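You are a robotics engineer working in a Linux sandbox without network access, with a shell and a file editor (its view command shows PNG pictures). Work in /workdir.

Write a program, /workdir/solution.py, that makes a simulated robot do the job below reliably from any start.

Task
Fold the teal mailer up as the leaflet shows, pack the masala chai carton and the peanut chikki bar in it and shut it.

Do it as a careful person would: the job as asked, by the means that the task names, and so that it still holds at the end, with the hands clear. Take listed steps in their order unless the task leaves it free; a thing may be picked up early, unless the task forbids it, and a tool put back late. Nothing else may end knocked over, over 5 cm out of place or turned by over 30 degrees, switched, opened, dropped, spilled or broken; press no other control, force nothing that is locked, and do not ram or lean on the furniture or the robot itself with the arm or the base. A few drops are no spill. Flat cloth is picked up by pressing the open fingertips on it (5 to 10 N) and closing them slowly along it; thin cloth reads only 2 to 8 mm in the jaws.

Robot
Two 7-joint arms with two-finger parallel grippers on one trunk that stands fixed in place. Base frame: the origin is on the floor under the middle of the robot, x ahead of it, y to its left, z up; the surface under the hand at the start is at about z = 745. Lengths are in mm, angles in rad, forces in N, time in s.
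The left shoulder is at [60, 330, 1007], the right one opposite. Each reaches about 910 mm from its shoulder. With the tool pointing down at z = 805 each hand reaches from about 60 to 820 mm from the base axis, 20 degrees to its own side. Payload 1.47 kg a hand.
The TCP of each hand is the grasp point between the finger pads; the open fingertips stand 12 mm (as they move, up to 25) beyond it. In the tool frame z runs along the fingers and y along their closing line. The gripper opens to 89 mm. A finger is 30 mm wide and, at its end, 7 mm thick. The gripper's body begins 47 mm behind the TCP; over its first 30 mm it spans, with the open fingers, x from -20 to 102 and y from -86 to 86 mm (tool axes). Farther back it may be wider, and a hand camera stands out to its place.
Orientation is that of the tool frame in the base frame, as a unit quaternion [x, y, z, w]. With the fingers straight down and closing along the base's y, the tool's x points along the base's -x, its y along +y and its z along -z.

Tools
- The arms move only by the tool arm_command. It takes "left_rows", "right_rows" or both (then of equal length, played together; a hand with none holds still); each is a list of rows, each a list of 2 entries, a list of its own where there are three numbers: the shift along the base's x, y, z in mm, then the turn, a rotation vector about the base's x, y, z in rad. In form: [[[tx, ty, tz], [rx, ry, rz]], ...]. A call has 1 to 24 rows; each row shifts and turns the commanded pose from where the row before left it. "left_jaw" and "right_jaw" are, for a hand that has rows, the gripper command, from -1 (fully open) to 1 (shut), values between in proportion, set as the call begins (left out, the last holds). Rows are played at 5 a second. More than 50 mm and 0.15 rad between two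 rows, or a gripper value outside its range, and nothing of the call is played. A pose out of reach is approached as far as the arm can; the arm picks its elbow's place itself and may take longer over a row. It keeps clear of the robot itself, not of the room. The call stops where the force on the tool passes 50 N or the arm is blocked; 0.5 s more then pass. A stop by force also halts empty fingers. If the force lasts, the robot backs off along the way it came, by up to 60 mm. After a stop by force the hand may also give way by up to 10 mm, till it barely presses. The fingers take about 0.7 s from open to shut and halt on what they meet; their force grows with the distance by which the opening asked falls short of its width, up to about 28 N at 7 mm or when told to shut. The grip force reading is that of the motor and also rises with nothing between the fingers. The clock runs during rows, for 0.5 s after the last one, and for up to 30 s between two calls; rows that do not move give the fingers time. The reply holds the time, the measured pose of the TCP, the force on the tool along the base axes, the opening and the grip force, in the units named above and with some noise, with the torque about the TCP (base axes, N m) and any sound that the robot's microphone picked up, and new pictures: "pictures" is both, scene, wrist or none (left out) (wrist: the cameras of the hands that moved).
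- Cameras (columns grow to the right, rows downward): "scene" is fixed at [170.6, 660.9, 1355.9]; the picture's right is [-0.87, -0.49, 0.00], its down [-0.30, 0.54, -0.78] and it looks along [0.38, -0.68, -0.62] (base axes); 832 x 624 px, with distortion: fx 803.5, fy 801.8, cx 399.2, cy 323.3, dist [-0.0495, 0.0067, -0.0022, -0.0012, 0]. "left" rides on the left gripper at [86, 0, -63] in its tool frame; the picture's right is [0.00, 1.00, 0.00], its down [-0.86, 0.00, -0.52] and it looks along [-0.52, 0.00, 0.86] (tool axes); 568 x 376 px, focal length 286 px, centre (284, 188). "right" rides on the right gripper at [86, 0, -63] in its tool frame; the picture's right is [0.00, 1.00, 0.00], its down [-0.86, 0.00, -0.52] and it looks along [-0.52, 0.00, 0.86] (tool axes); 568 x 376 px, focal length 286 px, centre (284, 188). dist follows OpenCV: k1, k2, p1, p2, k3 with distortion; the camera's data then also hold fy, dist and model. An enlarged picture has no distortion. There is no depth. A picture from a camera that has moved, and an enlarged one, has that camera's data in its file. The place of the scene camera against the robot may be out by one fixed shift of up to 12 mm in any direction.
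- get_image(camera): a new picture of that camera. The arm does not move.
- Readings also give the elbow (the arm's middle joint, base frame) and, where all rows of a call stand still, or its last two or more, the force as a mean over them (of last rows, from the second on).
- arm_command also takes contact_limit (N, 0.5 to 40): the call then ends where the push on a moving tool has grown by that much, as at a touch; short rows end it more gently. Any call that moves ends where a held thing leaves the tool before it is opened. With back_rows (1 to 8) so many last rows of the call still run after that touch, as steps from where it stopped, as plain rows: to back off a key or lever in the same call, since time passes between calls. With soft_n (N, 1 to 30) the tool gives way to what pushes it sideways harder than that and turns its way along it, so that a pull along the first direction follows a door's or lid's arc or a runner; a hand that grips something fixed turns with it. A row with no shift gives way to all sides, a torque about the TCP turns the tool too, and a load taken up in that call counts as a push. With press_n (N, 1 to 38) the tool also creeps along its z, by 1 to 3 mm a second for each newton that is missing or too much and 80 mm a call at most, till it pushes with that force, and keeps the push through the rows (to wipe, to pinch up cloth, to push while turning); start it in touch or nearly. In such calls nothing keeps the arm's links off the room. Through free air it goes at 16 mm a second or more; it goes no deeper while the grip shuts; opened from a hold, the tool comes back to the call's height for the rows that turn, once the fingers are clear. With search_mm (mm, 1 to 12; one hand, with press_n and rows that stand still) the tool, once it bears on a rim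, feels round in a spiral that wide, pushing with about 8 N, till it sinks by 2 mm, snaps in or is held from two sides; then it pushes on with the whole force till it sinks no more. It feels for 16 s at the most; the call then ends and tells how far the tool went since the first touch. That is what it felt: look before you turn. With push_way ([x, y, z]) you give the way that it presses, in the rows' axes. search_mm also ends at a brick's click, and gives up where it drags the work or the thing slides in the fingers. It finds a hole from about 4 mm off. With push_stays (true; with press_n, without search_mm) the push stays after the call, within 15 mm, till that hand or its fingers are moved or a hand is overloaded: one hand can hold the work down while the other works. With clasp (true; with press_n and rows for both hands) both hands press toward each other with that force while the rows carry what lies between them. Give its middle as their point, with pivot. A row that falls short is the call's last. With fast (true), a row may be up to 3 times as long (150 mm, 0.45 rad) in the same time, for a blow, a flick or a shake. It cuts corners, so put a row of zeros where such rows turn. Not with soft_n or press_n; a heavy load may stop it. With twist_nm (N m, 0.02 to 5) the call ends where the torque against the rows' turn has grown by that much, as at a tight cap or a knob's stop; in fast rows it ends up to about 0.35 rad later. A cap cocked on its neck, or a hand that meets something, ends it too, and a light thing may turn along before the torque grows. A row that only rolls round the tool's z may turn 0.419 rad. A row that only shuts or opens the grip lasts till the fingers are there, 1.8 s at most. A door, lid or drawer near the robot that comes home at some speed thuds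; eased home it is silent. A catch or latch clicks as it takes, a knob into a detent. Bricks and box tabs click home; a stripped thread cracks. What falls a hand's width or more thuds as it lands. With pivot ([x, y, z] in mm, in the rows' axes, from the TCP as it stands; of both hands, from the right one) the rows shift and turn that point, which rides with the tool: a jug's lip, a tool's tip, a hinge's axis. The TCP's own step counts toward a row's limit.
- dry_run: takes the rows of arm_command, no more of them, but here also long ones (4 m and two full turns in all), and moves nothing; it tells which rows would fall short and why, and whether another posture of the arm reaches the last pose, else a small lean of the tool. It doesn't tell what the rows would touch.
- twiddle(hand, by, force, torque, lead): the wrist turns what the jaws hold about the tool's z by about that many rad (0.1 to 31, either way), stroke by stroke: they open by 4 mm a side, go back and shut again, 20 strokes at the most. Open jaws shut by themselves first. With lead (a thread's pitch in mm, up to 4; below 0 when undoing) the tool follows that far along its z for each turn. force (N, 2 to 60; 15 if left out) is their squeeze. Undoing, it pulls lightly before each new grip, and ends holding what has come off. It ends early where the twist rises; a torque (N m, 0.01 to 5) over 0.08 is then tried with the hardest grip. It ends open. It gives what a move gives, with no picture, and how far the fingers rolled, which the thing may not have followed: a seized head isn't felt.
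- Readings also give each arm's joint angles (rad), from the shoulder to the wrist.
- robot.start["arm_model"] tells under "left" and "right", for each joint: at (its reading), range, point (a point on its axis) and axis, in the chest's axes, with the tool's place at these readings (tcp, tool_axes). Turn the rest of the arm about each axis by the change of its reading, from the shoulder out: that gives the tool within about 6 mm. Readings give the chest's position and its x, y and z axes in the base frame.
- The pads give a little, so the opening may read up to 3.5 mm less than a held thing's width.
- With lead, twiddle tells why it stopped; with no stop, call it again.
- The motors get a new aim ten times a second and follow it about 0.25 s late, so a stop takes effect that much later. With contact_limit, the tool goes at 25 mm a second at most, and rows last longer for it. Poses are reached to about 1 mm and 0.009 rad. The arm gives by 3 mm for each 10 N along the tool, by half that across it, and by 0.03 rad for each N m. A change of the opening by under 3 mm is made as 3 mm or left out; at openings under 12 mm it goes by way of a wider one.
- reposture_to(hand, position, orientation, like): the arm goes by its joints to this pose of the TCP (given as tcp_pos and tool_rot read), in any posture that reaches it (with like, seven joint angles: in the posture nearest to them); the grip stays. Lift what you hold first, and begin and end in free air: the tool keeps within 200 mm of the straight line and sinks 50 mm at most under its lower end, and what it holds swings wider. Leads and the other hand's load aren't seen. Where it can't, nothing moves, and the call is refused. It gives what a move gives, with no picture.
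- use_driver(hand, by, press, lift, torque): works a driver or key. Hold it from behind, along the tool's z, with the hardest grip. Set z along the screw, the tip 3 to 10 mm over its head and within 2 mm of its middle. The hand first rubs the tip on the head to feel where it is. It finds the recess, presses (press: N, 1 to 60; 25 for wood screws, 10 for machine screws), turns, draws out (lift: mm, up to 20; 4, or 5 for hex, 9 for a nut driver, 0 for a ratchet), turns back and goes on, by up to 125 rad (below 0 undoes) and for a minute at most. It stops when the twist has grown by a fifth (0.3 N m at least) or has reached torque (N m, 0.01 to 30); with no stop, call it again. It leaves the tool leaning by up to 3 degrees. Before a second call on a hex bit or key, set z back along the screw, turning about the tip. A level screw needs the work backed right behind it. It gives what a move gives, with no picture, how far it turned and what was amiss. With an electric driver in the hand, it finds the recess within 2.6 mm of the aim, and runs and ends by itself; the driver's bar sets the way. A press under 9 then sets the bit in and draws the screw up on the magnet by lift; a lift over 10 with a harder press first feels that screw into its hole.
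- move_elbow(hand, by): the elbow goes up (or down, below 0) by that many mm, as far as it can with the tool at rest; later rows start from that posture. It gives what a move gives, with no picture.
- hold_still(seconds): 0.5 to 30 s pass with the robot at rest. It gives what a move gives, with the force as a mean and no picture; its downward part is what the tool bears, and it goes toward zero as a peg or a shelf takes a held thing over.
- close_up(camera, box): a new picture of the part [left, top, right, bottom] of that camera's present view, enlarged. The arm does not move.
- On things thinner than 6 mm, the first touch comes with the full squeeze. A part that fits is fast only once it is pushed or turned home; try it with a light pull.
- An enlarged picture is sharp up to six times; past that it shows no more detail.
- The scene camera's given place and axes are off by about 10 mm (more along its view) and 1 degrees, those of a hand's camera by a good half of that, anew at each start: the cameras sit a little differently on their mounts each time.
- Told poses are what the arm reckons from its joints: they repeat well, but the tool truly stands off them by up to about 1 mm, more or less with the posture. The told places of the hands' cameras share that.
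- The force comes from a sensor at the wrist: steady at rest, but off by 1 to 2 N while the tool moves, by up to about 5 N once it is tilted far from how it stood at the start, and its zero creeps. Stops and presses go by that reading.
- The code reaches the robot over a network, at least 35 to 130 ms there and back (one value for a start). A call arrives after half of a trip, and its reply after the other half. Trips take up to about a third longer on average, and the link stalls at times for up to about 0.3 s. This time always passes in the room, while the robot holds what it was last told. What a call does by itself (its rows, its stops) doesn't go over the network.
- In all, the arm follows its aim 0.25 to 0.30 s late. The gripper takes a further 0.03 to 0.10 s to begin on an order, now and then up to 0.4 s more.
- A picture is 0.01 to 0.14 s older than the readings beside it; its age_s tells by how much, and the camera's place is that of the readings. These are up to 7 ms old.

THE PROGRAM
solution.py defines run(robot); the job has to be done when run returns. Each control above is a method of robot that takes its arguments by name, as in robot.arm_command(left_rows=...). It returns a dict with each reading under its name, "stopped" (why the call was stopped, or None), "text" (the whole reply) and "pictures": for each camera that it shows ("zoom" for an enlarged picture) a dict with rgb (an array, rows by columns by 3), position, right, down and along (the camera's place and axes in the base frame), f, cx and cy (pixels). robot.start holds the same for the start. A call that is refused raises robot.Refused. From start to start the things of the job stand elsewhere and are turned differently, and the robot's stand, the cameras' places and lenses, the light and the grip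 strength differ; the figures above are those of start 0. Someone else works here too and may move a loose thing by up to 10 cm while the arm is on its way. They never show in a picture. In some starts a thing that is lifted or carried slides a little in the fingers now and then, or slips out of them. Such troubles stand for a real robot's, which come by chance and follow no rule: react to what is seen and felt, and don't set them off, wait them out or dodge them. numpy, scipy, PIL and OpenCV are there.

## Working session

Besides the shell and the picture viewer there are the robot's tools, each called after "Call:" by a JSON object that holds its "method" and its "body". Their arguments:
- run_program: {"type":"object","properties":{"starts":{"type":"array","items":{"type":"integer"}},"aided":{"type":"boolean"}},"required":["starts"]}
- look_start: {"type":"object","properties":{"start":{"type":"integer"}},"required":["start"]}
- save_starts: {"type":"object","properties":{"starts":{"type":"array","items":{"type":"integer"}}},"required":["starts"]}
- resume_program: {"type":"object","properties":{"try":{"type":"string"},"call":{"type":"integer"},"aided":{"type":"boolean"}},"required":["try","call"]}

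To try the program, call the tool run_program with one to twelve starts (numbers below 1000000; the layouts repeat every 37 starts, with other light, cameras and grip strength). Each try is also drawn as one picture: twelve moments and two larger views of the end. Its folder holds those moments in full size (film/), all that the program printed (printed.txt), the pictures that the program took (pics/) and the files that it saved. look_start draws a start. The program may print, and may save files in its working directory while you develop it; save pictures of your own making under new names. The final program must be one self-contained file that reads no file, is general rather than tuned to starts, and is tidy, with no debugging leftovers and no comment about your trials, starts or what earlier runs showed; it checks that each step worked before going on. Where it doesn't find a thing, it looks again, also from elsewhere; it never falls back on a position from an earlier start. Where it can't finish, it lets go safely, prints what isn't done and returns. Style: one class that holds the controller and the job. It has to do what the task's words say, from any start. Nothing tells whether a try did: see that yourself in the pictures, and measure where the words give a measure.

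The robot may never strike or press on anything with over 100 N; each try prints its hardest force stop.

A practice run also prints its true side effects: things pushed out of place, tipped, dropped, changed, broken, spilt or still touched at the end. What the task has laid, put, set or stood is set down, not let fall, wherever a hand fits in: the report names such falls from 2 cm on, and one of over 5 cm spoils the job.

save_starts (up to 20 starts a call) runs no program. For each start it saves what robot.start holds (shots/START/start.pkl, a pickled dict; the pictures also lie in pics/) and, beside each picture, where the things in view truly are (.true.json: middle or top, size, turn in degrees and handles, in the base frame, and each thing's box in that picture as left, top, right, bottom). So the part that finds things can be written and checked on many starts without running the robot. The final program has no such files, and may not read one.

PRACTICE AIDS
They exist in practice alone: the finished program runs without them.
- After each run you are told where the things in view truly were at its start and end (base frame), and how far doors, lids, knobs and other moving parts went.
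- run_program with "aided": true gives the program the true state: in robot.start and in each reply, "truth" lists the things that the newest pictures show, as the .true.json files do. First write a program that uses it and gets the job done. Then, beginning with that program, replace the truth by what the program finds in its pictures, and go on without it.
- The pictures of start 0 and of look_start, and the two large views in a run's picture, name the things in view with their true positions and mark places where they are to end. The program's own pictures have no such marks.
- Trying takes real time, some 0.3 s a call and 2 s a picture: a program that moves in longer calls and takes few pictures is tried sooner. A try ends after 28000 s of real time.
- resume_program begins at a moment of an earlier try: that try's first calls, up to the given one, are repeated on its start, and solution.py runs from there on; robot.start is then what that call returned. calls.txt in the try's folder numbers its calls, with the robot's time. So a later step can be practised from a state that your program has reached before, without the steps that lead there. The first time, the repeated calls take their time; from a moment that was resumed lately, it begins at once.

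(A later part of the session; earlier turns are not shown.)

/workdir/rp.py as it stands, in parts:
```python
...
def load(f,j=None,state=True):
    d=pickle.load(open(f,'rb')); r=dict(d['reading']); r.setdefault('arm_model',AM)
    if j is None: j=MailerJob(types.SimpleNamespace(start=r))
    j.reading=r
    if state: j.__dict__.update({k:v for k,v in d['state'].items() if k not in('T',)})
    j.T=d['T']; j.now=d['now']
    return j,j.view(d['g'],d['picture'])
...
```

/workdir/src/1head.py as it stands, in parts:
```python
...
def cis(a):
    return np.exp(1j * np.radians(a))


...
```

```bash
cd /workdir && cat src/7pack.py src/8job.py src/9dev.py build.py ed.py lg.sh mv.sh
```

```text
    # ------------------------------------------------------------------ packing

    def over_thing(self, g, spot, height, opening):
        """The pose to take a thing by its long sides, with the camera on the freer end."""
        place = complex(*spot[:2])
        outward = place - self.shoulder(g)
        heading = np.angle(outward, deg=True)

        def freedom(azimuth):
            camera = place + 95 * cis(azimuth)
            tall = self.rim()[self.rim()[:, 2] > TABLE_Z + 70] @ [1, 1j, 0]
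            room = np.clip(on_grid(self.room, camera).item(), -10, 40)
            return room + 2 * min(abs(tall - camera).min(), 70) - 4 * max(0, abs(azimuth - heading) - 160)

        azimuth = max(heading + wrap(spot[2] + vec(90, 270) - heading), key=freedom)
        lean = -np.clip((abs(outward) - 680) / 4, 0, 20) * outward / abs(outward)
        tool = azimuth, lean.real, lean.imag
        return np.r_[raised(place, TABLE_Z + height) - tip_length(opening) * tool_axes(*tool)[:, 2], tool]

    def in_box(self, spot):
        return (abs(self.to_mailer(vec(*spot[:2], 0))[:2]) < (90, 56)).all()

    def sight(self, g, name):
        """Where a thing lies on the table or in the box, as the hand's camera sees it now, or None."""
        view = self.snap(g)
        spot = self.find_thing([view], name)
        if spot is not None and self.in_box(spot):
            spot = self.find_thing([view], name, 2 * HALF_CARD)
        return spot

    def seek(self, g, name):
        """Look for a thing from high over its last place and over the box."""
        views = []
        for x, y, _ in (self.goods[name], self.place):
            for azimuth in (90 * g, 0):
                self.repose(g, vec(min(x, 620), y, 1090, azimuth, 0, 0))
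                views.append(self.snap(g))
        spot = self.find_thing(views, name)
        self.require(spot is not None, f"the {name} cannot be made out")
        return spot

    def pick(self, g, name):
        """Hover till the thing is seen where the hand expects it, then take it lightly."""
        width = GOODS[name][0][0]
        self.path(g, self.lookout(180)[:1] + (200,), opening=width + 24)
        self.repose(g, self.over_thing(g, self.goods[name], 260, width))
        for _ in range(4):
            self.move({g: [self.over_thing(g, self.goods[name], height, width) for height in (240, 110)]})
            spot = self.sight(g, name)
            steady = spot is not None and np.linalg.norm((spot - self.goods[name])[:2]) < 15
            if not steady:
                self.shift(g, 150 * UP)
            self.goods[name] = self.seek(g, name) if spot is None else spot
            if steady:
                break
        self.require(steady, f"the {name} does not lie still")
        floor = 3 if self.in_box(spot) else 0
        self.move({g: [self.over_thing(g, spot, height, width) for height in (100, 90, 75 if floor else 28)]})
        slant = np.linalg.norm(self.aim[g][4:])
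        touched = self.move({g: [self.over_thing(g, spot, floor + 4 + 0.4 * slant, width)]}, step=5, contact_limit=7)
        self.require(not touched or self.tip(g)[2] < floor + 13, f"the fingers did not get round the {name}")
        self.jaw(g, width - 4, 4)
        self.require(abs(self.read(g, "opening") - width - 0.5) < 3, f"the {name} is not in the fingers")

    def pack(self, name):
        """Carry a thing low over the table, lift it over the wall and set it down in the box."""
        (width, _, _), x = GOODS[name]
        g = 1 if x > 0 else -1
        self.park(-g, 255)
        self.look(g)
        self.pick(g, name)
        self.look(-g)
        here = self.tip(g)
        poses = [self.aim[g] + np.r_[height * UP, 0, 0, 0] for height in (12, 80 - here[2])]
        if not self.in_box(self.goods[name]):
            beside = self.pose(g, (np.clip(here[0], 200, 240), min(here[1], 0), 80), 270)
            if here[1] > 0:
                poses.append(np.r_[self.pose(g, (max(here[0], 245), min(here[1], 110), 80), 270)[:3], poses[-1][3:]])
                poses.append(np.r_[self.pose(g, (245, -10, 80), 270)[:3], poses[-1][3], 0, 0])
            poses.append(beside)
        poses += [self.pose(g, (abs(x), -2, z), 270) for z in (80, 78)]
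        self.move({g: poses}, carrying=True)
        self.require(self.read(g, "opening") > width - 2.5, f"the {name} slipped out of the fingers")
        self.sight(g, name)  #DEV
        self.path(g, ((abs(x), -2, 3), 270), step=5, contact_limit=4, carrying=True)
        self.jaw(g, width + 8)
        self.path(g, ((abs(x), -2, 100), 270), ((abs(x), -2, 125), 270))
        spot = self.sight(g, name)
        self.path(g, ((120, -40, 150), 270))
        self.require(spot is not None, f"the {name} is not seen in the box")
        self.goods[name] = spot
        off = self.to_mailer(vec(*spot[:2], 0))[:2] - (x, 2)
        self.require(abs(off).max() < 11 and abs(sind(spot[2] - self.place[2])) < 0.17, f"the {name} lies askew")

    # ------------------------------------------------------------------ the job

    def steps(self):
        """What each step is called, the folds it changes, its method and that method's arguments."""
        yield "finding the things", [], self.survey
        yield "sliding the blank to the table's edge", [], self.arrange_blank
        g = self.nearer_hand()
        yield "folding up the front wall", ["front"], self.fold_front, g
        yield "creasing the back wall", ["back"], self.crease_back, g
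        yield "folding up the back wall", ["back"], self.fold_back, g
        for side in (g, -g):
            yield f"folding in the {HAND[side]} back ear", [("back ear", side)], self.fold_ear, side, 1
            yield f"folding in the {HAND[side]} front ear", [("front ear", side)], self.fold_ear, side, -1
        for side in (-g, g):
            yield f"rolling the {HAND[side]} side wall", [("outer", side)], self.fold_side, side
        for name in GOODS:
            yield f"packing the {name}", [], self.pack, name
        yield "folding the tuck flap", ["flap"], self.fold_flap, -g
        for side in (-g, g):
            yield f"folding the {HAND[side]} lid wing", [("wing", side)], self.fold_wing, side
        yield "lowering the lid", ["lid"], self.lower_lid, g
        yield "tucking the lid in", ["lid", "flap"], self.tuck_lid, g

    def nearer_hand(self):
        """The hand that has the blank best within its reach, neither too near nor too far."""
        lid = complex(*self.to_base((0, 200, 0))[:2])
        return min(HAND, key=lambda g: abs(abs(lid - self.shoulder(g)) - 620))

    def let_go(self):
        """Free both hands and draw them back along their fingers."""
        for g in sorted(HAND, key=lambda g: g in self.holds):
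            try:
                if g in self.holds:
                    self.release(g)
                else:
                    self.aim[g] = self.measured(g)
                    if self.read(g, "opening") > 1:
                        self.jaw(g, self.read(g, "opening") + 12)
                    back = -tool_axes(*self.aim[g][3:])[:, 2]
                    self.shift(g, 10 * back, np.clip(250 - self.tip(g)[2], 20, 110) * back)
            except (RuntimeError, self.robot.Refused) as trouble:
                print(f"Drawing back the {HAND[g]} hand: {trouble}.")

    def attempt(self, what, folds, method, *arguments):
        """Do one step; after trouble let go, look at what is there and try again."""
        self.in_work = folds
        for again in range(4):
            try:
                if again and folds:
                    self.look(arguments[0], 0)
                method(*arguments)
                return True
            except (RuntimeError, self.robot.Refused) as trouble:
                print(f"Trouble in {what}: {trouble}.")
                self.let_go()
        return False

    def run(self):
        steps = self.steps()
        for step in steps:
            if not self.attempt(*step):
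                print("Not done:", ", ".join([step[0]] + [later[0] for later in steps]) + ".")
                return
        self.let_go()
        print("The mailer is folded, packed and shut.")


def run(robot):
    MailerJob(robot).run()


import pickle, base64, zlib, sys, traceback
np.set_printoptions(precision=1, suppress=True, linewidth=200)
TN = {'front': 'front wall', 'back': 'back wall', 'lid': 'lid', 'flap': 'tuck flap'}
SH = {'front': 'F', 'back': 'B', 'lid': 'lid', 'flap': 'flap'}
for g_ in HAND:
    for k_, v_, s_ in [('front ear', 'front ear', 'fe'), ('back ear', 'back ear', 'be'), ('outer', 'outer wall', 'O'), ('top', 'wall top', 'T'), ('inner', 'inner wall', 'I'), ('wing', 'lid wing', 'w')]:
        TN[k_, g_] = HAND[g_] + ' ' + v_; SH[k_, g_] = HAND[g_][0] + s_
KEEP = 'place folds mount opening aim aim_unsure holds goods clicks edge room in_work T hands'.split()
class Proxy:
    def __init__(s, r, n): s.r = r; s.n = n; s.T = {}; s.now = []; s.Refused = r.Refused; s.start = dict(r.start); s.start.setdefault('arm_model', RESUME and RESUME['arm_model'])
    def __getattr__(s, k):
        def f(**a):
            s.n += 1; r = getattr(s.r, k)(**a); s.now = [t['name'] for t in r.get('truth', [])]
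            s.T.update({t['name']: t for t in r.get('truth', [])})
            x = [l[:200] for l in r['text'].split('\n') if not l.startswith(('clock', 'left_', 'right_', 'chest', 'stops so far')) and 'joints allow' not in l and 'as was asked' not in l]
            if x and k != 'get_image': log('   !', s.n, x)
            return r
        return f
def log(*a):
    with open('log.txt', 'a') as f: print(*a, file=f)
class Dev(MailerJob):
    hands = ()
    def state(s): return {k: getattr(s, k) for k in KEEP if hasattr(s, k)}
    def nearer_hand(s):
        s.nh = getattr(s, 'nh', 0) + 1
        if len(s.hands) < s.nh: s.hands += (super().nearer_hand(),)
        return s.hands[s.nh - 1]
    def note(s, r):
        super().note(r); f = sys._getframe(); names = []
        while f: names.append((f.f_code.co_name, f.f_lineno)); f = f.f_back
        who = next(n for n in names if n[0] not in ('note', 'send', 'move', 'path', 'shift', 'jaw', 'press'))
        M = turn(0, 0, s.place[2])
        with open('moves.txt', 'a') as f: print(s.robot.n, r['clock'], *who, *[f"{HAND[g][0]}{s.tip(g)} F{s.read(g, 'wrist_force') @ M} w{s.read(g, 'opening')}" for g in HAND], file=f)
        with open('q.txt', 'a') as f: print(s.robot.n, *who, *[f"{s.read(g, 'joint angles')} {s.read(g, 'elbow').round()}" for g in HAND], file=f)
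    def view(s, g, picture):
        st = s.state(); st.pop('room', 0)
        pickle.dump(dict(g=g, picture=picture, reading={k: v for k, v in s.reading.items() if k != 'pictures'}, state=st, T=s.robot.T, now=s.robot.now), open(f'v{s.robot.n:03d}.pkl', 'wb'))
        return super().view(g, picture)
    def track(s, views):
        ok = super().track(views); T = s.robot.T; m = T.get('teal mailer')
        tr = lambda k: T['teal mailer ' + TN[k]]['now'] if 'teal mailer ' + TN[k] in s.robot.now else np.nan
        log(' look', s.robot.n, HAND[views[0]['g']][0], 'ok' if ok else 'FAIL', f'{s.agreement:.2f}', s.doubt, s.place, 'err', m and np.r_[s.to_mailer(vec(*m['centre']))[:2], wrap(m['yaw'] - s.place[2]), m['tilt']],
            *[f'{SH[k]}={s.folds[k]:.0f}/{tr(k):.0f}' for k in TN if k in s.in_work or k in ('front', 'back') or abs(s.folds[k] - tr(k)) > 5])
        return ok
    def sight(s, g, name):
        r = super().sight(g, name); t = s.robot.T.get(name)
        log(' sight', s.robot.n, r, s.fits, t and (t['centre'], t['yaw'] % 180, t['tilt'])); return r
    def slide_blank(s, m, t):
        super().slide_blank(m, t); log(' slid to', s.place, 'crowding', s.crowding(m, t).max().round(), 'goal', np.round(s.work_place()))
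    def let_go(s):
        e = sys.exc_info()[1]
        if e:
            log('TROUBLE', s.robot.n, e); s.troubles = getattr(s, 'troubles', 0) + 1; s.robot.get_image(camera='scene')
            if s.troubles > MAXTROUBLE: raise StopIteration
        super().let_go()
    def attempt(s, what, *a):
        s.k = getattr(s, 'k', -1) + 1
        if RESUME and s.k < RESUME['k']: return True
        s.T = s.robot.T
        pickle.dump(dict(s.state(), k=s.k, n=s.robot.n, arm_model=s.arm_model), open(f's{s.k:02d}.pkl', 'wb'))
        log('STEP', s.k, what, 'call', s.robot.n, 't', s.reading['clock'])
        if s.k > LAST: raise StopIteration
        return super().attempt(what, *a)
def run(robot):
    j = Dev(Proxy(robot, RESUME['n'] if RESUME else 0))
    if RESUME:
        j.__dict__.update({k: RESUME[k] for k in KEEP if k in RESUME}); j.robot.T = j.T
    try: j.run()
    except StopIteration: print('stopped at step', j.k)
    except Exception: print(traceback.format_exc()[-900:])
"""build.py final | build.py [last=N] [trouble=N] [from=runs/X/sNN.pkl]"""
import sys,glob,base64,zlib,pickle
a=dict(x.split('=') for x in sys.argv[1:] if '=' in x)
s=''.join(open(f).read() for f in sorted(glob.glob('src/[1-8]*.py')))
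if 'final' in sys.argv: s=''.join(l for l in s.splitlines(True) if '#DEV' not in l)
else:
    s+=open('src/9dev.py').read()+f"LAST={a.get('last',99)}\nMAXTROUBLE={a.get('trouble',0)}\nRESUME=None\n"
    if 'from' in a:
        b=open(a['from'],'rb').read(); s+=f"RESUME=pickle.loads(zlib.decompress(base64.b64decode({base64.b64encode(zlib.compress(b))!r})))\n"; print('resume at call',pickle.loads(b)['n'])
compile(s,'solution.py','exec'); open('solution.py','w').write(s)
def ed(f,*pairs):
    import glob
    f=glob.glob(f'/workdir/src/{f}*.py')[0]; s=open(f).read()
    for a,b in zip(pairs[::2],pairs[1::2]):
        if isinstance(a,tuple):
            i=s.index(a[0]); k=s.index(a[1],i+1) if a[1] else len(s); s=s[:i]+b+s[k:]
        else:
            assert s.count(a)==1,(s.count(a),a); s=s.replace(a,b)
    open(f,'w').write(s)
#!/bin/bash
# lg.sh run [n lines]: troubles, failed looks, messages and the last lines
for d in runs/$1*; do echo == $d; sed -E 's/ (ok|FAIL) ([0-9.]+) \[[^]]*\]/ \1 \2/; s/; the commanded pose is now the measured one//; s/ [lr][fb]e=9[0-9]\/(89|90)//g; s/ +/ /g; s/^STEP ([0-9]+) .* call/S\1/' $d/log.txt | awk -v n=${2:-2} '{a[NR]=$0} END{for(i=1;i<=NR;i++){ if(a[i]~/^S[0-9]/){split(a[i],w," ");s=w[1]}; if(i>NR-n || (a[i]~/TROUBLE|FAIL|!/ && a[i]!~/click, click/ && !(a[i]~/held thing/ && (s=="S9"||s=="S10")))) print s, a[i]}}' | cut -c1-200; done
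#!/bin/bash
# mv.sh dir from to
awk -v a=$2 -v b=$3 '$1>=a && $1<=b' runs/$1/moves.txt | sed -E 's/\[ +/[/g; s/ +/ /g; s/([0-9])\.[0-9]? ?\]/\1]/g; s/([0-9])\.[0-9]? /\1 /g'
```

```bash
cd /workdir && cat src/4things.py src/5arrange.py
```

```text
    # ------------------------------------------------------------------ seeing the table and the goods

    def map_table(self, views):
        """Find the table's near edge, and how far each place is from anything that is not bare table."""
        centre = self.blank_middle()
        votes, rise = np.zeros((2, *TABLE_GRID.shape), np.float32)
        for view in views:
            rgb = cv2.blur(self.from_above(view, view["rgb"], TABLE_GRID), (3, 3))
            teal = self.from_above(view, view["teal"], TABLE_GRID)
            seen = cv2.erode(np.uint8(teal < -0.99), np.ones((7, 7))) > 0
            near = seen & (abs(TABLE_GRID - centre) < 260) & (TABLE_GRID.real > centre.real - 120)
            rise += seen * np.clip(np.gradient(rgb[..., 0] - rgb[..., 2], axis=0), -8, 8)
            if near.sum() > 2000:
                light = rgb.sum(2) + 1
                tint = rgb / light[..., None]
                alike = np.linalg.norm(tint - np.median(tint[near], 0), axis=2) < 0.022
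                votes += seen * np.where(alike & (light > 0.65 * np.median(light[near])), 1, -0.8)
        along = np.arange(-350, 350, 10)
        angles, offsets = (a.ravel() for a in np.meshgrid(np.arange(-40, 40, 0.5), np.arange(-380, -90, 1.5)))
        lines = centre + cis(angles)[:, None] * (offsets[:, None] + 1j * along)
        best = on_grid(rise, lines).sum(1).argmax()
        self.edge = centre + cis(angles[best]) * offsets[best], angles[best]
        covered = np.zeros(TABLE_GRID.shape, np.uint8)
        for corners in self.folded(CORNERS):
            cv2.fillConvexPoly(covered, cv2.convexHull(np.int32(grid_pixels(corners @ [1, 1j, 0]))), 1)
        bare = (votes > 0) | (cv2.dilate(covered, np.ones((9, 9))) > 0) | (self.inside_edge(TABLE_GRID) < 12)
        bare = cv2.morphologyEx(np.uint8(bare), cv2.MORPH_CLOSE, np.ones((9, 9)))
        for name, spot in self.goods.items():
            cv2.fillConvexPoly(bare, np.int32(grid_pixels(footprint(name, spot)).round()), 0)
        self.room = np.float32(TABLE_CELL * (distance_transform_edt(bare) - distance_transform_edt(1 - bare)))

    def inside_edge(self, places):
        point, angle = self.edge
        return ((places - point) / cis(angle)).real

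    def colour_blobs(self, view, name):
        """Convex outlines of the patches that have this thing's colour, red or yellow."""
        red, green, blue = np.moveaxis(view["rgb"], 2, 0)
        if name == "masala chai carton":
            mask = (red > 1.45 * green + 8) & (green - blue < 0.25 * (red - blue))
        else:
            mask = (red > 2.1 * blue + 8) & (green - blue > 0.4 * (red - blue)) & (red > 1.05 * green)
        mask = cv2.morphologyEx(np.uint8(mask), cv2.MORPH_CLOSE, np.ones((9, 9)))
        outlines = cv2.findContours(mask, cv2.RETR_EXTERNAL, cv2.CHAIN_APPROX_SIMPLE)[0]
        hulls = [cv2.convexHull(outline)[:, 0].astype(np.float32) for outline in outlines]
        return [hull for hull in hulls if cv2.contourArea(hull) > 300]

    def find_thing(self, views, name, rest=0):
        """Middle and turn (of the short side) of a thing lying flat at that height, or None."""
        height = GOODS[name][0][2]

        def misfit(spot, view, blob):
            corners = raised(footprint(name, spot), TABLE_Z + rest + vec([0], [height]))
            hull = cv2.convexHull(np.float32(self.project(view, corners.reshape(8, 3))))
            shared = cv2.intersectConvexConvex(hull, blob)[0]
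            return 1 - shared / (cv2.contourArea(hull) + cv2.contourArea(blob) - shared)

        blobs = [(view, blob) for view in views for blob in self.colour_blobs(view, name)]
        spots = []
        for view, blob in blobs:
            ray = np.r_[(blob.mean(0) - [view["cx"], view["cy"]]) / view["f"], 1] @ view["axes"]
            x, y, _ = view["position"] + ray * (TABLE_Z + rest + height - view["position"][2]) / min(ray[2], -0.2)
            first = min((vec(x, y, a) for a in range(0, 180, 15)), key=lambda spot: misfit(spot, view, blob))
            simplex = first + np.vstack([np.zeros(3), 6 * np.eye(3)])
            result = minimize(misfit, first, (view, blob), "Nelder-Mead", options={"initial_simplex": simplex})
            if result.fun < 0.25:
                support = sum(max(0, 0.3 - misfit(result.x, *pair)) for pair in blobs)
                spots.append((support, *result.x))
        self.fits = np.round(sorted(spots)[::-1], 2).tolist()  #DEV
        return vec(*max(spots)[1:]) if spots else None

    # ------------------------------------------------------------------ surveying and placing the blank

    def visit(self, poses):
        self.move({g: [pose] for g, pose in poses.items()}, dwell=1)
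        return [self.snap(g) for g in HAND]

    def over_blank(self):
        """Pictures from both hands, side by side over the flat blank."""
        middle = self.blank_middle()
        x, y = min(middle.real, 600) - 30, np.clip(middle.imag, -150, 150)
        return self.visit({g: vec(x, y - g * 160, 960, 0, 0, 0) for g in HAND})

    def survey(self):
        """Look at the table from all sides; the flat blank also serves to calibrate the cameras."""
        self.move({g: [np.r_[self.aim[g][:2], 1110, self.aim[g][3:]]] for g in HAND}, jaws={1: 0, -1: 0})
        stations = [{g: vec(x, -g * y, 1100, g * azimuth, 0, 0) for g in HAND}
                    for x, y, azimuth in [(400, 170, 165), (540, 240, 90), (620, 170, 0), (560, 260, -90)]]
        for g in sorted(HAND, key=lambda g: g * self.aim[g][1], reverse=True):
            self.repose(g, stations[0][g])
        views = [view for poses in stations for view in self.visit(poses)]
        self.search(views, range(0, 360, 4))
        self.require(self.fit(views, calibrate=True), "the flat mailer cannot be made out")
        views += self.over_blank()
        self.require(self.fit(views, calibrate=True), "the flat mailer does not lie still")
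        for name in GOODS:
            self.goods[name] = self.find_thing(views, name)
            self.require(self.goods[name] is not None, f"the {name} cannot be made out")
        self.map_table(views)

    def blank_middle(self):
        return complex(*self.place[:2]) + cis(self.place[2]) * BLANK_MIDDLE

    def crowding(self, middles, turns):
        """By how much the blank, with its middle there and so turned, would be too near other things."""
        middles, turns = np.broadcast_arrays(middles, turns)
        rim = np.concatenate([points[::3] for points, _ in RIMS.values()]) - BLANK_MIDDLE
        room = on_grid(self.room, middles.reshape(-1, 1) + cis(turns.reshape(-1, 1)) * rim).min(1)
        return np.maximum(0, 12 - room).reshape(middles.shape)

    def work_place(self):
        """The middle and turn at which the blank lies free, about square to the table's edge
        and near the robot's middle, with its front wall overhanging."""
        point, angle = self.edge
        skews = np.arange(-12, 13, 4)
        turns = self.place[2] + wrap(angle - 90 - self.place[2]) + skews
        fronts = point + 1j * cis(angle) * np.arange(-300, 301, 10)[:, None]
        goals = fronts + cis(turns) * (BLANK_MIDDLE + 76j)
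        cost = (fronts.imag / 70) ** 2 + 0.3 * abs(skews) + self.crowding(goals, turns)
        i, k = np.unravel_index(cost.argmin(), cost.shape)
        return goals[i, k], turns[k]

    def roomy_place(self):
        """The free place a little farther from the table's edge where the arms work most easily."""
        shifts = cis(self.edge[1]) * (np.arange(0, 91, 10)[:, None] + 1j * np.arange(-40, 41, 10)).ravel()
        places = complex(*self.place[:2]) + shifts
        cost = abs((places - EASY_PLACE) / 50) ** 2
        cost += sum(self.crowding(self.blank_middle() + part * shifts, self.place[2]) for part in (0.5, 1))
        best = places[cost.argmin()]
        return vec(best.real, best.imag, self.place[2])

    def free_way(self, goal, goal_turn):
        """Middles and turns along the shortest way to the goal that keeps clear of other things."""
        count = 12 + int(abs(goal_turn - self.place[2]) / 5)
        line = np.linspace(self.blank_middle(), goal, count)
        turns = np.interp(range(count), [2, count - 3], [self.place[2], goal_turn])
        steps = np.arange(-126, 127, 7)
        offsets = (steps[:, None] + 1j * steps).ravel()
        swerve = abs(offsets[:, None] - offsets) ** 2 / 40
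        costs = [abs(offsets) ** 2]
        for middle, angle in zip(line[-2:0:-1], turns[-2:0:-1]):
            overhang = np.maximum(0, 110 - self.inside_edge(middle + offsets))
            costs.append(self.crowding(middle + offsets, angle) ** 2 + overhang ** 2 + (swerve + costs[-1]).min(1))
        way = [costs[0].argmin()]
        for cost in reversed(costs):
            way.append((swerve[way[-1]] + cost).argmin())
        return line + offsets[way], turns

    def slide_blank(self, middles, turns):
        """Press on the flat blank with both hands, far apart, and lead it along a way."""
        spots = [x + 1j * y for x in range(-200, 201, 10) for y in range(-100, 271, 10) if any(
            cv2.pointPolygonTest(np.float32(panel[3]), (x, y), True) >= 22 for panel in PANELS.values())]
        ways = middles + cis(turns) * (np.array(spots)[:, None] - BLANK_MIDDLE)
        ways += FINGER_CREEP * (ways - ways[:, :1])
        off_table = np.maximum(0, 30 - self.inside_edge(ways)).max(1)
        tracks = {}
        for g in HAND:
            stretch = np.maximum(0, abs(ways - self.shoulder(g)) - 700).max(1)
            wanted = middles.mean() * (1 - g * 150j / abs(middles.mean()))
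            way = ways[np.argmin(abs(ways.mean(1) - wanted) + 5 * (off_table + stretch))]
            inward = self.shoulder(g) - way.mean()
            lean = -8j * g + np.clip((abs(inward) - 560) / 12, 0, 14) * inward / abs(inward)
            angles = [(a - turns.mean(), lean.real, lean.imag) for a in turns]
            tracks[g] = np.array([np.r_[raised(place, TABLE_Z + 10) - tip_length(0) * tool_axes(*tool)[:, 2], tool]
                                  for place, tool in zip(way, angles)])
        rise = np.r_[UP, 0, 0, 0]
        self.move({g: [track[0] + height * rise for height in (90, 60, 0)] for g, track in tracks.items()})
        self.send({g: [STILL] * 6 for g in HAND}, press_n=8, push_way=[0, 0, -1])
        self.move({g: list(self.aim[g] + track[1:] - track[0]) for g, track in tracks.items()},
                  step=14, press_n=8, push_way=[0, 0, -1])
        self.move({g: [self.aim[g] + 20 * rise, self.aim[g] + 70 * rise] for g in HAND})
        origin = middles[-1] - cis(turns[-1]) * BLANK_MIDDLE
        self.place = vec(origin.real, origin.imag, turns[-1])

    def find_blank(self):
        views = self.over_blank()
        self.search(views, self.place[2] + np.arange(-45, 46, 3))
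        if not self.track(views):
            self.survey()

    def arrange_blank(self):
        """Slide and turn the blank to its work place, stroke by stroke."""
        for _ in range(10):
            goal, goal_turn = self.work_place()
            miss = (goal - self.blank_middle()) / cis(self.edge[1])
            if abs(miss.real) < 11 and abs(miss.imag) < 25 and abs(goal_turn - self.place[2]) < 5:
                return
            middles, turns = self.free_way(goal, goal_turn)
            stroke = abs(turns - turns[0]) < 50
            self.slide_blank(middles[stroke], turns[stroke])
            self.find_blank()
        raise RuntimeError("the blank cannot be brought to the table's edge")
```

```bash
cd /workdir && grep -n "def " steps.py | head -60; sed -n '/def top/,$p' steps.py | cut -c1-260 | head -120; cat rp.py sv.py
```

```text
2:def S(c,g,tip,az,lean=(0,0),ref=(0,0),w=None):
4:def path(c,g,*ws,w=None,**kw):
7:def hold(c,g,xy,az,lean,ref=(0,0),via=(),n=30):
11:def front(c,g):
28:def grip(c,g,x=45,z=24):
32:def ungrip(c,g,x=45):
34:def swing(c,g,tip,R3,az=180,lean=(30,0)):
39:def back(c,g):
44:    def at(t):
51:def back2(c,g):
59:def ear(c,g,e):
60:    def at(phi,z,lean,rho=39):
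72:def upright(c,g):
75:def firm(c,paths,**kw):
80:def side(c,g,piv=200,tilt=9,x=45):
82:    def roll(t): t*=tilt; return S(c,-g,(piv-(piv-x)*cosd(t)+24*sind(t),-56.5,(piv-x)*sind(t)+24*cosd(t)),180,(30+t,0))
92:def lock(c,g):
108:def swap(c,g):
110:def middle(c,g,x=68):
112:def zoom(c,h,p,half=45):
117:def pack(c,g,name,X):
125:def top(c,g,y=-15):
129:def onlid(a,s,f=0,r=0,t=1.4): return vec(56.5-s*sind(a)-r*sind(a+f)+t*cosd(a+f),64.7+s*cosd(a)+r*cosd(a+f)+t*sind(a+f))
130:def flap(c,g,end=110,beta=40,az=0):
132:    def at(t,a=0,out=0): return swing(c,g,(45+out*sind(beta),*onlid(a,109.6,t-a,22+out*cosd(beta),0)),rot([rad(t),0,0]),az,(beta,0))
139:def wing(c,g,end=175):
141:    def at(phi,lean,a=5,rho=43):
148:def shut(c,g,X=28,r=36):
154:    def at(a,f,t=1.4,l=35):
def top(c,g,y=-15):
    h=HAND[g]
    path(c,g,((170,-30,130),90,(15,0),HEEL),((120,-30,110),0,(15,0),HEEL),((87,y-10,85),0,(15,0),HEEL),((87,y,72),0,(15,0),HEEL),w=0,dwell=1)
    c.press(h,20,(0,0,-1),8,push_stays=True); c.look(h); c.frame(); c.say('top',h,HEEL)
def onlid(a,s,f=0,r=0,t=1.4): return vec(56.5-s*sind(a)-r*sind(a+f)+t*cosd(a+f),64.7+s*cosd(a)+r*cosd(a+f)+t*sind(a+f))
def flap(c,g,end=110,beta=40,az=0):
    h=HAND[g]
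    def at(t,a=0,out=0): return swing(c,g,(45+out*sind(beta),*onlid(a,109.6,t-a,22+out*cosd(beta),0)),rot([rad(t),0,0]),az,(beta,0))
    path(c,g,((190,20,260),az,(25,0)),w=70)
    c.move({h:[at(0,0,70),at(0,0,60),at(0,0,0)]},dwell=1)
    c.w[h]=0; c.move({h:[at(0)]},jaw={h:0},dwell=4); c.look(); c.say('pinch',h)
    c.move({h:[at(t,-10*t/end) for t in np.linspace(10,end,11)]},astep=7,dwell=15); c.look(); c.say('flap',h); print(c.last[h+'_joint angles'],c.last[h+'_elbow'])
    c.move({h:[at(t,a) for t,a in [(100,-7),(90,-4),(80,-2),(72,0)]]},astep=7)
    c.jaw(h,36); c.move({h:[at(72,0,50),at(60,0,70),at(30,0,110)]},astep=7); c.look(); c.say('rel',h)
def wing(c,g,end=175):
    h=HAND[g]
    def at(phi,lean,a=5,rho=43):
        y,z=onlid(a,52,t=0)
        return ((82.3+rho*cosd(phi)+1.4*sind(phi),y-rho*sind(phi)+1.4*cosd(phi)+4.2*np.clip(3*cosd(phi),-1,1),z),0,lean,HEEL)
    path(c,g,((190,80,160),0,(45,0)),((160,85,125),0,(45,0),HEEL),((125,85,117),0,(45,0),HEEL),w=0,astep=7)
    path(c,g,*[at(p,(45,0),10) for p in (0,25,50,70,90)],step=12); c.look(); c.say('wing',h)
    path(c,g,at(115,(45,-8)),at(140,(42,-16),2),at(160,(40,-22),0),at(end,(40,-24),-3),step=12,dwell=20); c.look(); c.say('wing',h)
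    path(c,g,at(150,(42,-20)),at(120,(45,-10)),at(90,(45,0)),at(60,(45,0),rho=50),((170,-20,140),0,(35,0)),step=20); c.look(); c.say('rel',h)
def shut(c,g,X=28,r=36):
    h=HAND[g]; on=lambda a,t=1.4:((X,*(onlid(a,95,t=t)+[4.2,0])),0,(0,0))
    path(c,g,((160,20,200),0,(15,0)),((110,85,215),0,(5,0)),((X,88,200),0),on(0,28),w=0)
    path(c,g,*[on(a) for a in (0,20,40,52,62)],step=20,dwell=20,pictures='wrist'); c.look(); c.say('lid',h)
    path(c,g,on(45),on(30),((X,-10,200),0,(0,-15)),pictures='wrist'); c.look(); c.say('rel',h)
    a0=c.ang('lid')+c.ang('B',90)-90; f0=c.ang('flap',65)
    def at(a,f,t=1.4,l=35):
        return ((X,*(onlid(a,109.6,f,r,t)-4.2*np.clip((a+f-90-l)/15,-1,1)*vec(cosd(l),sind(l)))),0,(0,-l))
    path(c,g,at(a0,f0,25),at(a0,f0),w=0); c.look(h); c.say('touch',h)
    for ws in ([(a0+4,85),(a0+10,105)],[(52,110),(58,110)],[(64,109),(69,106)]):
        path(c,g,*[at(*x) for x in ws],step=10,pictures='wrist'); c.say(str(ws[-1]),h)
    c.wait(4)
    path(c,g,at(69,106,12),((X,-72,110),0,(0,-25)),((X,-40,125),0,(0,-15)),pictures='wrist'); c.say('free',h)
    path(c,g,((X,-42,85),0,(0,-10)),((X,-44,70),0,(0,-10)),step=8,pictures='wrist'); c.say('low',h)
    c.press(h,8,(0,0,-1),20,pictures='wrist'); c.say('home',h)
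    c.by(h,(0,0,30),(0,0,60),dwell=5,pictures='wrist'); c.say('up',h)
    path(c,g,((170,-40,160),0,(15,0)))
"""replay helpers"""
import glob,pickle,types,sys,time
import numpy as np, cv2
np.set_printoptions(precision=1,suppress=True,linewidth=200)
exec(''.join(open(f).read() for f in sorted(glob.glob('/workdir/src/[1-8]*.py'))))
AM=pickle.load(open('/workdir/shots/0/start.pkl','rb'))['arm_model']
def load(f,j=None,state=True):
    d=pickle.load(open(f,'rb')); r=dict(d['reading']); r.setdefault('arm_model',AM)
    if j is None: j=MailerJob(types.SimpleNamespace(start=r))
    j.reading=r
    if state: j.__dict__.update({k:v for k,v in d['state'].items() if k not in('T',)})
    j.T=d['T']; j.now=d['now']
    return j,j.view(d['g'],d['picture'])
def draw(j,v,k=1.5):
    im=cv2.resize(np.uint8(v['rgb']*(0.5+0.5*v['clear'][...,None])),None,fx=k,fy=k)
    for c in j.folded(CORNERS):
        p=(j.project(v,c[len(c)//2:])+.5)*k-.5
        cv2.polylines(im,[np.int32(p*8)],True,(255,0,255),1,cv2.LINE_AA,3)
    return im
def save(ims,n=2):
    ims=list(ims)
    while len(ims)%n: ims.append(ims[0]*0)
    cv2.imwrite('/workdir/v/a.png',np.vstack([np.hstack(ims[i:i+n]) for i in range(0,len(ims),n)])[...,::-1])
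def survey(d):
    j=None;V=[]
    for f in sorted(glob.glob(d+'/v*.pkl'))[:10]:
        j,v=load(f,j,False); V.append(v)
    j.search(V[:8],range(0,360,4)); j.fit(V[:8],True); j.fit(V,True)
    for n in GOODS: j.goods[n]=j.find_thing(V,n)
    j.map_table(V); return j,V
def roommap(j,V):
    im=np.zeros(TABLE_GRID.shape+(3,),np.float32)
    for v in V[:8]:
        m=j.from_above(v,v['clear'],TABLE_GRID)>.99; im[m]=j.from_above(v,v['rgb'],TABLE_GRID)[m]
    im[j.room<0]=im[j.room<0]*.6+[0,0,100]; im[abs(j.inside_edge(TABLE_GRID))<1.3]=(255,0,0); return im[::-1,::-1]
from rp import *
d=sys.argv[1]; ims=[]
for n in sys.argv[2:]:
    j,v=load(f'runs/{d}/v{int(n.strip("o")):03d}.pkl')
    if 'o' in n: print(j.track([v]),j.agreement); ims.append(draw(j,v))
    else: ims.append(cv2.resize(pickle.load(open(f'runs/{d}/v{int(n):03d}.pkl','rb'))['picture']['rgb'],None,fx=1.5,fy=1.5,interpolation=cv2.INTER_CUBIC))
save(ims,min(2,len(ims)))
```

```bash
cd /workdir && ls runs | tail -30; cat > t9.py <<'E'
from rp import *
for d in sorted(glob.glob('runs/05[89]*')+glob.glob('runs/060*')):
    out=[]
    for k in (2,4):
        try: s=pickle.load(open(f'{d}/s{k:02d}.pkl','rb'))
        except: continue
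        p=s['place']; c=complex(*p[:2])
        out+=[p,[[int(abs(c+cis(p[2])*complex(g*x,y)-complex(60,-330*g))) for x,y in((45,-56),(0,200),(100,225))] for g in (1,-1)]]
    print(d,s['hands'],*out)
E
python3 t9.py; grep -h "B=" runs/060_start{3,5,11,19,21}/log.txt | awk '{print $2,$0}' | grep -E "B=8[0-9]" | sed -E 's/ (ok|FAIL) ([0-9.]+) \[[^]]*\]/ \1 \2/; s/ +/ /g' | cut -c1-150 | head -50
```

```text
046_start11
047_start11
048_start11
049_start11
050_start11
051_start11
052_start11
053_start11
054_start11
055_start10
055_start5
055_start6
055_start9
056_start11
056_start9
057_start11
057_start9
058_start11
058_start19
058_start3
058_start9
059_start11
059_start19
059_start3
059_start9
060_start11
060_start19
060_start21
060_start3
060_start5
runs/058_start11 (1,) [403.1 -17.2 256.3] [[396, 599, 561], [416, 666, 659]] [402.9 -14.  256.7] [[398, 601, 563], [414, 664, 656]]
runs/058_start19 (1,) [ 532.3 -119.9  260.4] [[445, 692, 681], [580, 825, 810]] [ 533.5 -117.6  260.9] [[447, 694, 684], [579, 824, 808]]
runs/058_start3 (-1,) [369.8 111.6 284.2] [[467, 703, 681], [308, 531, 507]]
runs/058_start9 (-1,) [430.3  85.5 283.3] [[484, 729, 715], [372, 598, 574]]
runs/059_start11 (1,) [402.6 -17.5 256.3] [[395, 598, 561], [416, 666, 659]] [476.5  -1.  257. ] [[460, 674, 639], [462, 717, 716]]
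runs/059_start19 (1,) [ 533.3 -120.5  260.5] [[446, 693, 682], [581, 826, 811]]
runs/059_start3 (1,) [371.1 112.5 284.2] [[469, 704, 683], [309, 532, 509]] [449.  132.3 284.8] [[532, 776, 760], [364, 600, 582]]
runs/059_start9 (-1,) [430.   85.3 283.2] [[484, 728, 714], [372, 598, 574]] [444.1  77.4 282.2] [[488, 733, 719], [388, 616, 592]]
runs/060_start11 (1,) [403.1 -17.  256.5] [[396, 599, 562], [416, 666, 658]] [479.2  -3.6 257. ] [[461, 675, 641], [466, 721, 720]]
runs/060_start19 (1,) [ 533.5 -120.3  260.3] [[446, 693, 682], [581, 827, 811]] [ 535.  -119.6  261.1] [[448, 696, 686], [582, 826, 810]]
runs/060_start21 (-1,) [505.8 102.9 278. ] [[549, 791, 774], [428, 673, 661]] [506.8 102.1 276.9] [[549, 790, 771], [430, 676, 665]]
runs/060_start3 (1,) [370.4 112.2 284.4] [[468, 704, 683], [308, 531, 507]] [448.5 131.7 285.4] [[531, 776, 761], [364, 599, 580]]
runs/060_start5 (-1,) [448.1  10.2 -78.7] [[445, 696, 690], [432, 648, 615]] [458.1  21.8 -79. ] [[460, 710, 703], [432, 652, 622]]
69 look 69 r ok 0.80 [448.1 132.9 284.9] err [-2.4 -0.5 0.1 0. ] F=88/84 B=84/83 lbe=-13/-1
74 look 74 l ok 0.75 [446.7 134.5 285. ] err [ 0.5 0.2 -0. 0. ] F=88/84 B=84/nan rbe=-12/-1 lbe=-11/-1
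78 look 78 r ok 0.87 [447.7 133.1 285. ] err [-1. -0.4 0. 0. ] F=88/84 B=83/83 rbe=5/-1 lbe=-11/-1
98 look 98 r ok 0.84 [447.4 135.1 284.9] err [-0. -0.4 0.1 0. ] F=82/80 B=80/nan lbe=-4/-1
102 look 102 l ok 0.94 [447.1 136.1 285.1] err [ 1.1 -0.4 -0.1 0. ] F=81/80 B=80/78 lbe=8/-1
109 look 109 l ok 0.92 [447.3 135.9 285.1] err [ 0.8 -0.6 -0.1 0. ] F=80/80 B=80/78 lbe=93/93
115 look 115 l ok 0.91 [446.9 135.6 285.2] err [ 0.7 -0. -0.2 0. ] F=80/81 B=80/78 lfe=93/93
126 look 126 l ok 0.89 [446.4 131.4 285.2] err [ 0.6 0.5 -0.2 0. ] F=90/90 B=83/81 rfe=96/89 lO=0/0
150 look 150 l ok 0.83 [447. 133.2 285.2] err [ 1.2 -0.3 -0.2 0. ] F=91/90 B=82/80 rfe=96/89 lbe=95/88 lO=52/nan lI=86/64
157 look 157 l ok 0.75 [445.4 132.8 285.2] err [ 1.2 1.3 -0.2 0. ] F=89/84 B=81/80 rfe=96/89 lO=53/nan
162 look 162 r ok 0.74 [447.8 130. 285.6] err [-2.2 -0.2 -0.6 0. ] F=90/84 B=81/nan rfe=96/89 lbe=94/88 lO=56/52 lT=93/39 lI=86/64
168 look 168 l ok 0.84 [448.3 132.6 285.4] err [ 1.5 -0.8 0.6 0. ] F=90/90 B=83/82 rfe=96/87 lbe=94/88 lO=52/nan lI=86/64
188 look 188 l ok 0.83 [448. 134.6 285.2] err [ 0.9 0.8 -0.2 0. ] F=89/84 B=84/83 rfe=96/87 lfe=93/87 lO=52/nan lI=86/64
193 look 193 r ok 0.72 [449.5 131.7 285.4] err [-2.4 0.1 -0.4 0. ] F=89/84 B=83/nan rfe=96/87 lfe=93/87 lbe=94/84 lO=51/51 lT=93/43 lI=86/64
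199 look 199 l ok 0.87 [449.1 133.9 285.2] err [ 0.9 -0.3 -0.2 0. ] F=90/90 B=83/81 rfe=96/87 lbe=94/88 lO=52/nan lI=86/64
218 look 218 l ok 0.80 [449.6 137.4 285.1] err [ 0.8 1.2 -0.1 0. ] F=89/84 B=83/82 rfe=96/87 lfe=93/87 lO=53/nan lI=86/63
223 look 223 r ok 0.72 [451.7 134.6 285.3] err [-2.5 -0.1 -0.3 0. ] F=89/84 B=83/nan rfe=96/87 lfe=93/87 lbe=94/82 lO=56/52 lT=92/44 lI=86/63
229 look 229 l ok 0.86 [450.4 136.9 285.4] err [1. 0.4 0.6 0. ] F=90/89 B=83/82 rfe=96/87 lfe=93/88 lbe=94/88 lO=52/nan lI=86/63
76 look 76 l ok 0.92 [461.7 20.1 -79.6] err [ 0.8 -1.8 -0.4 0. ] F=88/84 B=87/85
81 look 81 r ok 0.80 [458.8 17.7 -79.9] err [-0.3 0.2 -0.1 0. ] F=88/84 B=86/nan lbe=-12/-9
85 look 85 l ok 0.90 [460.7 19.5 -79.8] err [ 1.1 -1.9 -0.2 0. ] F=87/84 B=87/85 lbe=0/-9
92 look 92 l ok 0.91 [460.4 19.5 -79.6] err [ 1.2 -1.6 -0.4 0. ] F=86/84 B=81/79 lbe=93/94
99 look 99 l ok 0.93 [460.6 19.4 -79.5] err [ 1. -1.9 -0.5 0. ] F=86/80 B=81/79 lfe=99/96
105 look 105 l ok 0.83 [459.3 19.4 -79.7] err [ 1.3 -0.5 -0.3 0. ] F=83/80 B=80/nan rbe=-6/-9
128 look 128 l ok 0.86 [459. 21. -79.5] err [ 0.8 -1.2 -0.5 0. ] F=84/81 B=81/nan rO=-1/0 lfe=99/90
135 look 135 r ok 0.75 [458.6 19.5 -79.4] err [-1.6 -0.3 0.4 0. ] F=90/90 B=83/84 rO=0/0 lfe=99/90
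158 look 158 r ok 0.80 [458.2 19.5 -79.9] err [-0.7 -1.1 0.9 0. ] F=91/90 B=88/88 rfe=96/90 rO=92/nan lfe=99/90
164 look 164 r ok 0.82 [457.5 19.4 -79.7] err [-0.7 -0.4 0.7 0. ] F=91/90 B=88/nan rfe=96/90 lfe=99/90 lO=-0/nan
262 look 262 r ok 0.92 [461. 112.1 -89.1] err [ 1.1 -2. 0.1 0. ] F=93/90 B=89/89 rw=94/93 lfe=99/90
266 look 266 r ok 0.93 [459.8 112.4 -88.7] err [ 0.4 -1.8 -0.3 0. ] F=93/nan B=89/nan rO=83/90 lw=0/1
68 look 68 r ok 0.89 [481.8 -2.4 257.3] err [-1.4 -0.1 -0.3 0. ] F=87/84 B=86/85
73 look 73 l ok 0.76 [480.9 -1. 257.4] err [-0.2 1.1 -0.4 0. ] F=87/84 B=86/nan rbe=-6/-8
77 look 77 r ok 0.91 [481.5 -2. 257.4] err [-1.1 0.3 -0.4 0. ] F=87/84 B=85/84 rbe=-4/-8
84 look 84 r ok 0.83 [480.5 -1.2 256.5] err [-1.3 0.2 -0.5 0. ] F=85/84 B=80/79 rbe=93/94
91 look 91 r ok 0.83 [480.6 -1.3 256.3] err [-1.4 0. -0.3 0. ] F=85/79 B=80/79 rfe=99/95
97 look 97 r ok 0.85 [479.9 -0.3 256.6] err [-1.3 -0.2 -0.6 0. ] F=82/79 B=80/nan lbe=-7/-8
101 look 101 l ok 0.89 [480. 1. 256.6] err [-0.2 0.9 -0.6 0. ] F=82/79 B=80/80 rfe=99/92 lbe=-4/-8
108 look 108 l ok 0.87 [480.3 1.1 256.6] err [-0.1 0.7 -0.6 0. ] F=81/79 B=80/80 rfe=99/92 lbe=93/93
115 look 115 l ok 0.86 [480. 0.9 256.7] err [-0.3 1. -0.7 0. ] F=81/80 B=80/80 rfe=99/91 lfe=93/93
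120 look 120 r ok 0.77 [477.2 -5. 256.2] err [-0.9 -0.5 -0.2 0. ] F=81/79 B=81/nan rfe=99/88 lO=-1/0
127 look 127 l ok 0.83 [476.3 -5.6 256.3] err [ 0.5 -0.2 -0.3 1. ] F=90/90 B=83/83 rfe=99/88 lO=0/0
150 look 150 l ok 0.81 [475. -6.7 257. ] err [-0.7 -0.1 -1. 0. ] F=90/90 B=88/88 rfe=99/88 lO=94/nan
156 look 156 l ok 0.81 [474.7 -6.3 256.7] err [-0.4 0.2 -0.7 0. ] F=90/90 B=89/nan rfe=99/88 rO=-1/nan lbe=96/90
160 look 160 r ok 0.86 [475.3 -5.9 257. ] err [-1. 0.5 0. 0. ] F=91/90 B=89/88 rfe=99/88 rO=0/nan lbe=96/90
68 look 68 r ok 0.89 [ 536.5 -119.2 261.1] err [-0.2 -0.5 -0.1 0. ] F=88/84 B=85/84
73 look 73 l ok 0.77 [ 535.8 -117.1 261.4] err [ 0. -0.8 -0.4 0. ] F=87/84 B=85/nan rbe=-12/-7
77 look 77 r ok 0.89 [ 536. -118.6 261.4] err [-0.4 -1.1 -0.4 0. ] F=87/84 B=85/84 rbe=0/-7
84 look 84 r ok 0.89 [ 535.6 -118.2 261.1] err [-0.1 -0.6 -0.1 0. ] F=87/84 B=80/78 rbe=91/93
91 look 91 r ok 0.86 [ 536.1 -117.9 260.9] err [ 0.3 -1.1 0.1 0. ] F=87/80 B=80/78 rfe=96/92
97 look 97 r ok 0.89 [ 534.2 -116.5 261.2] err [-0.4 -0.3 -0.2 0. ] F=84/80 B=80/nan lbe=-5/-7
```

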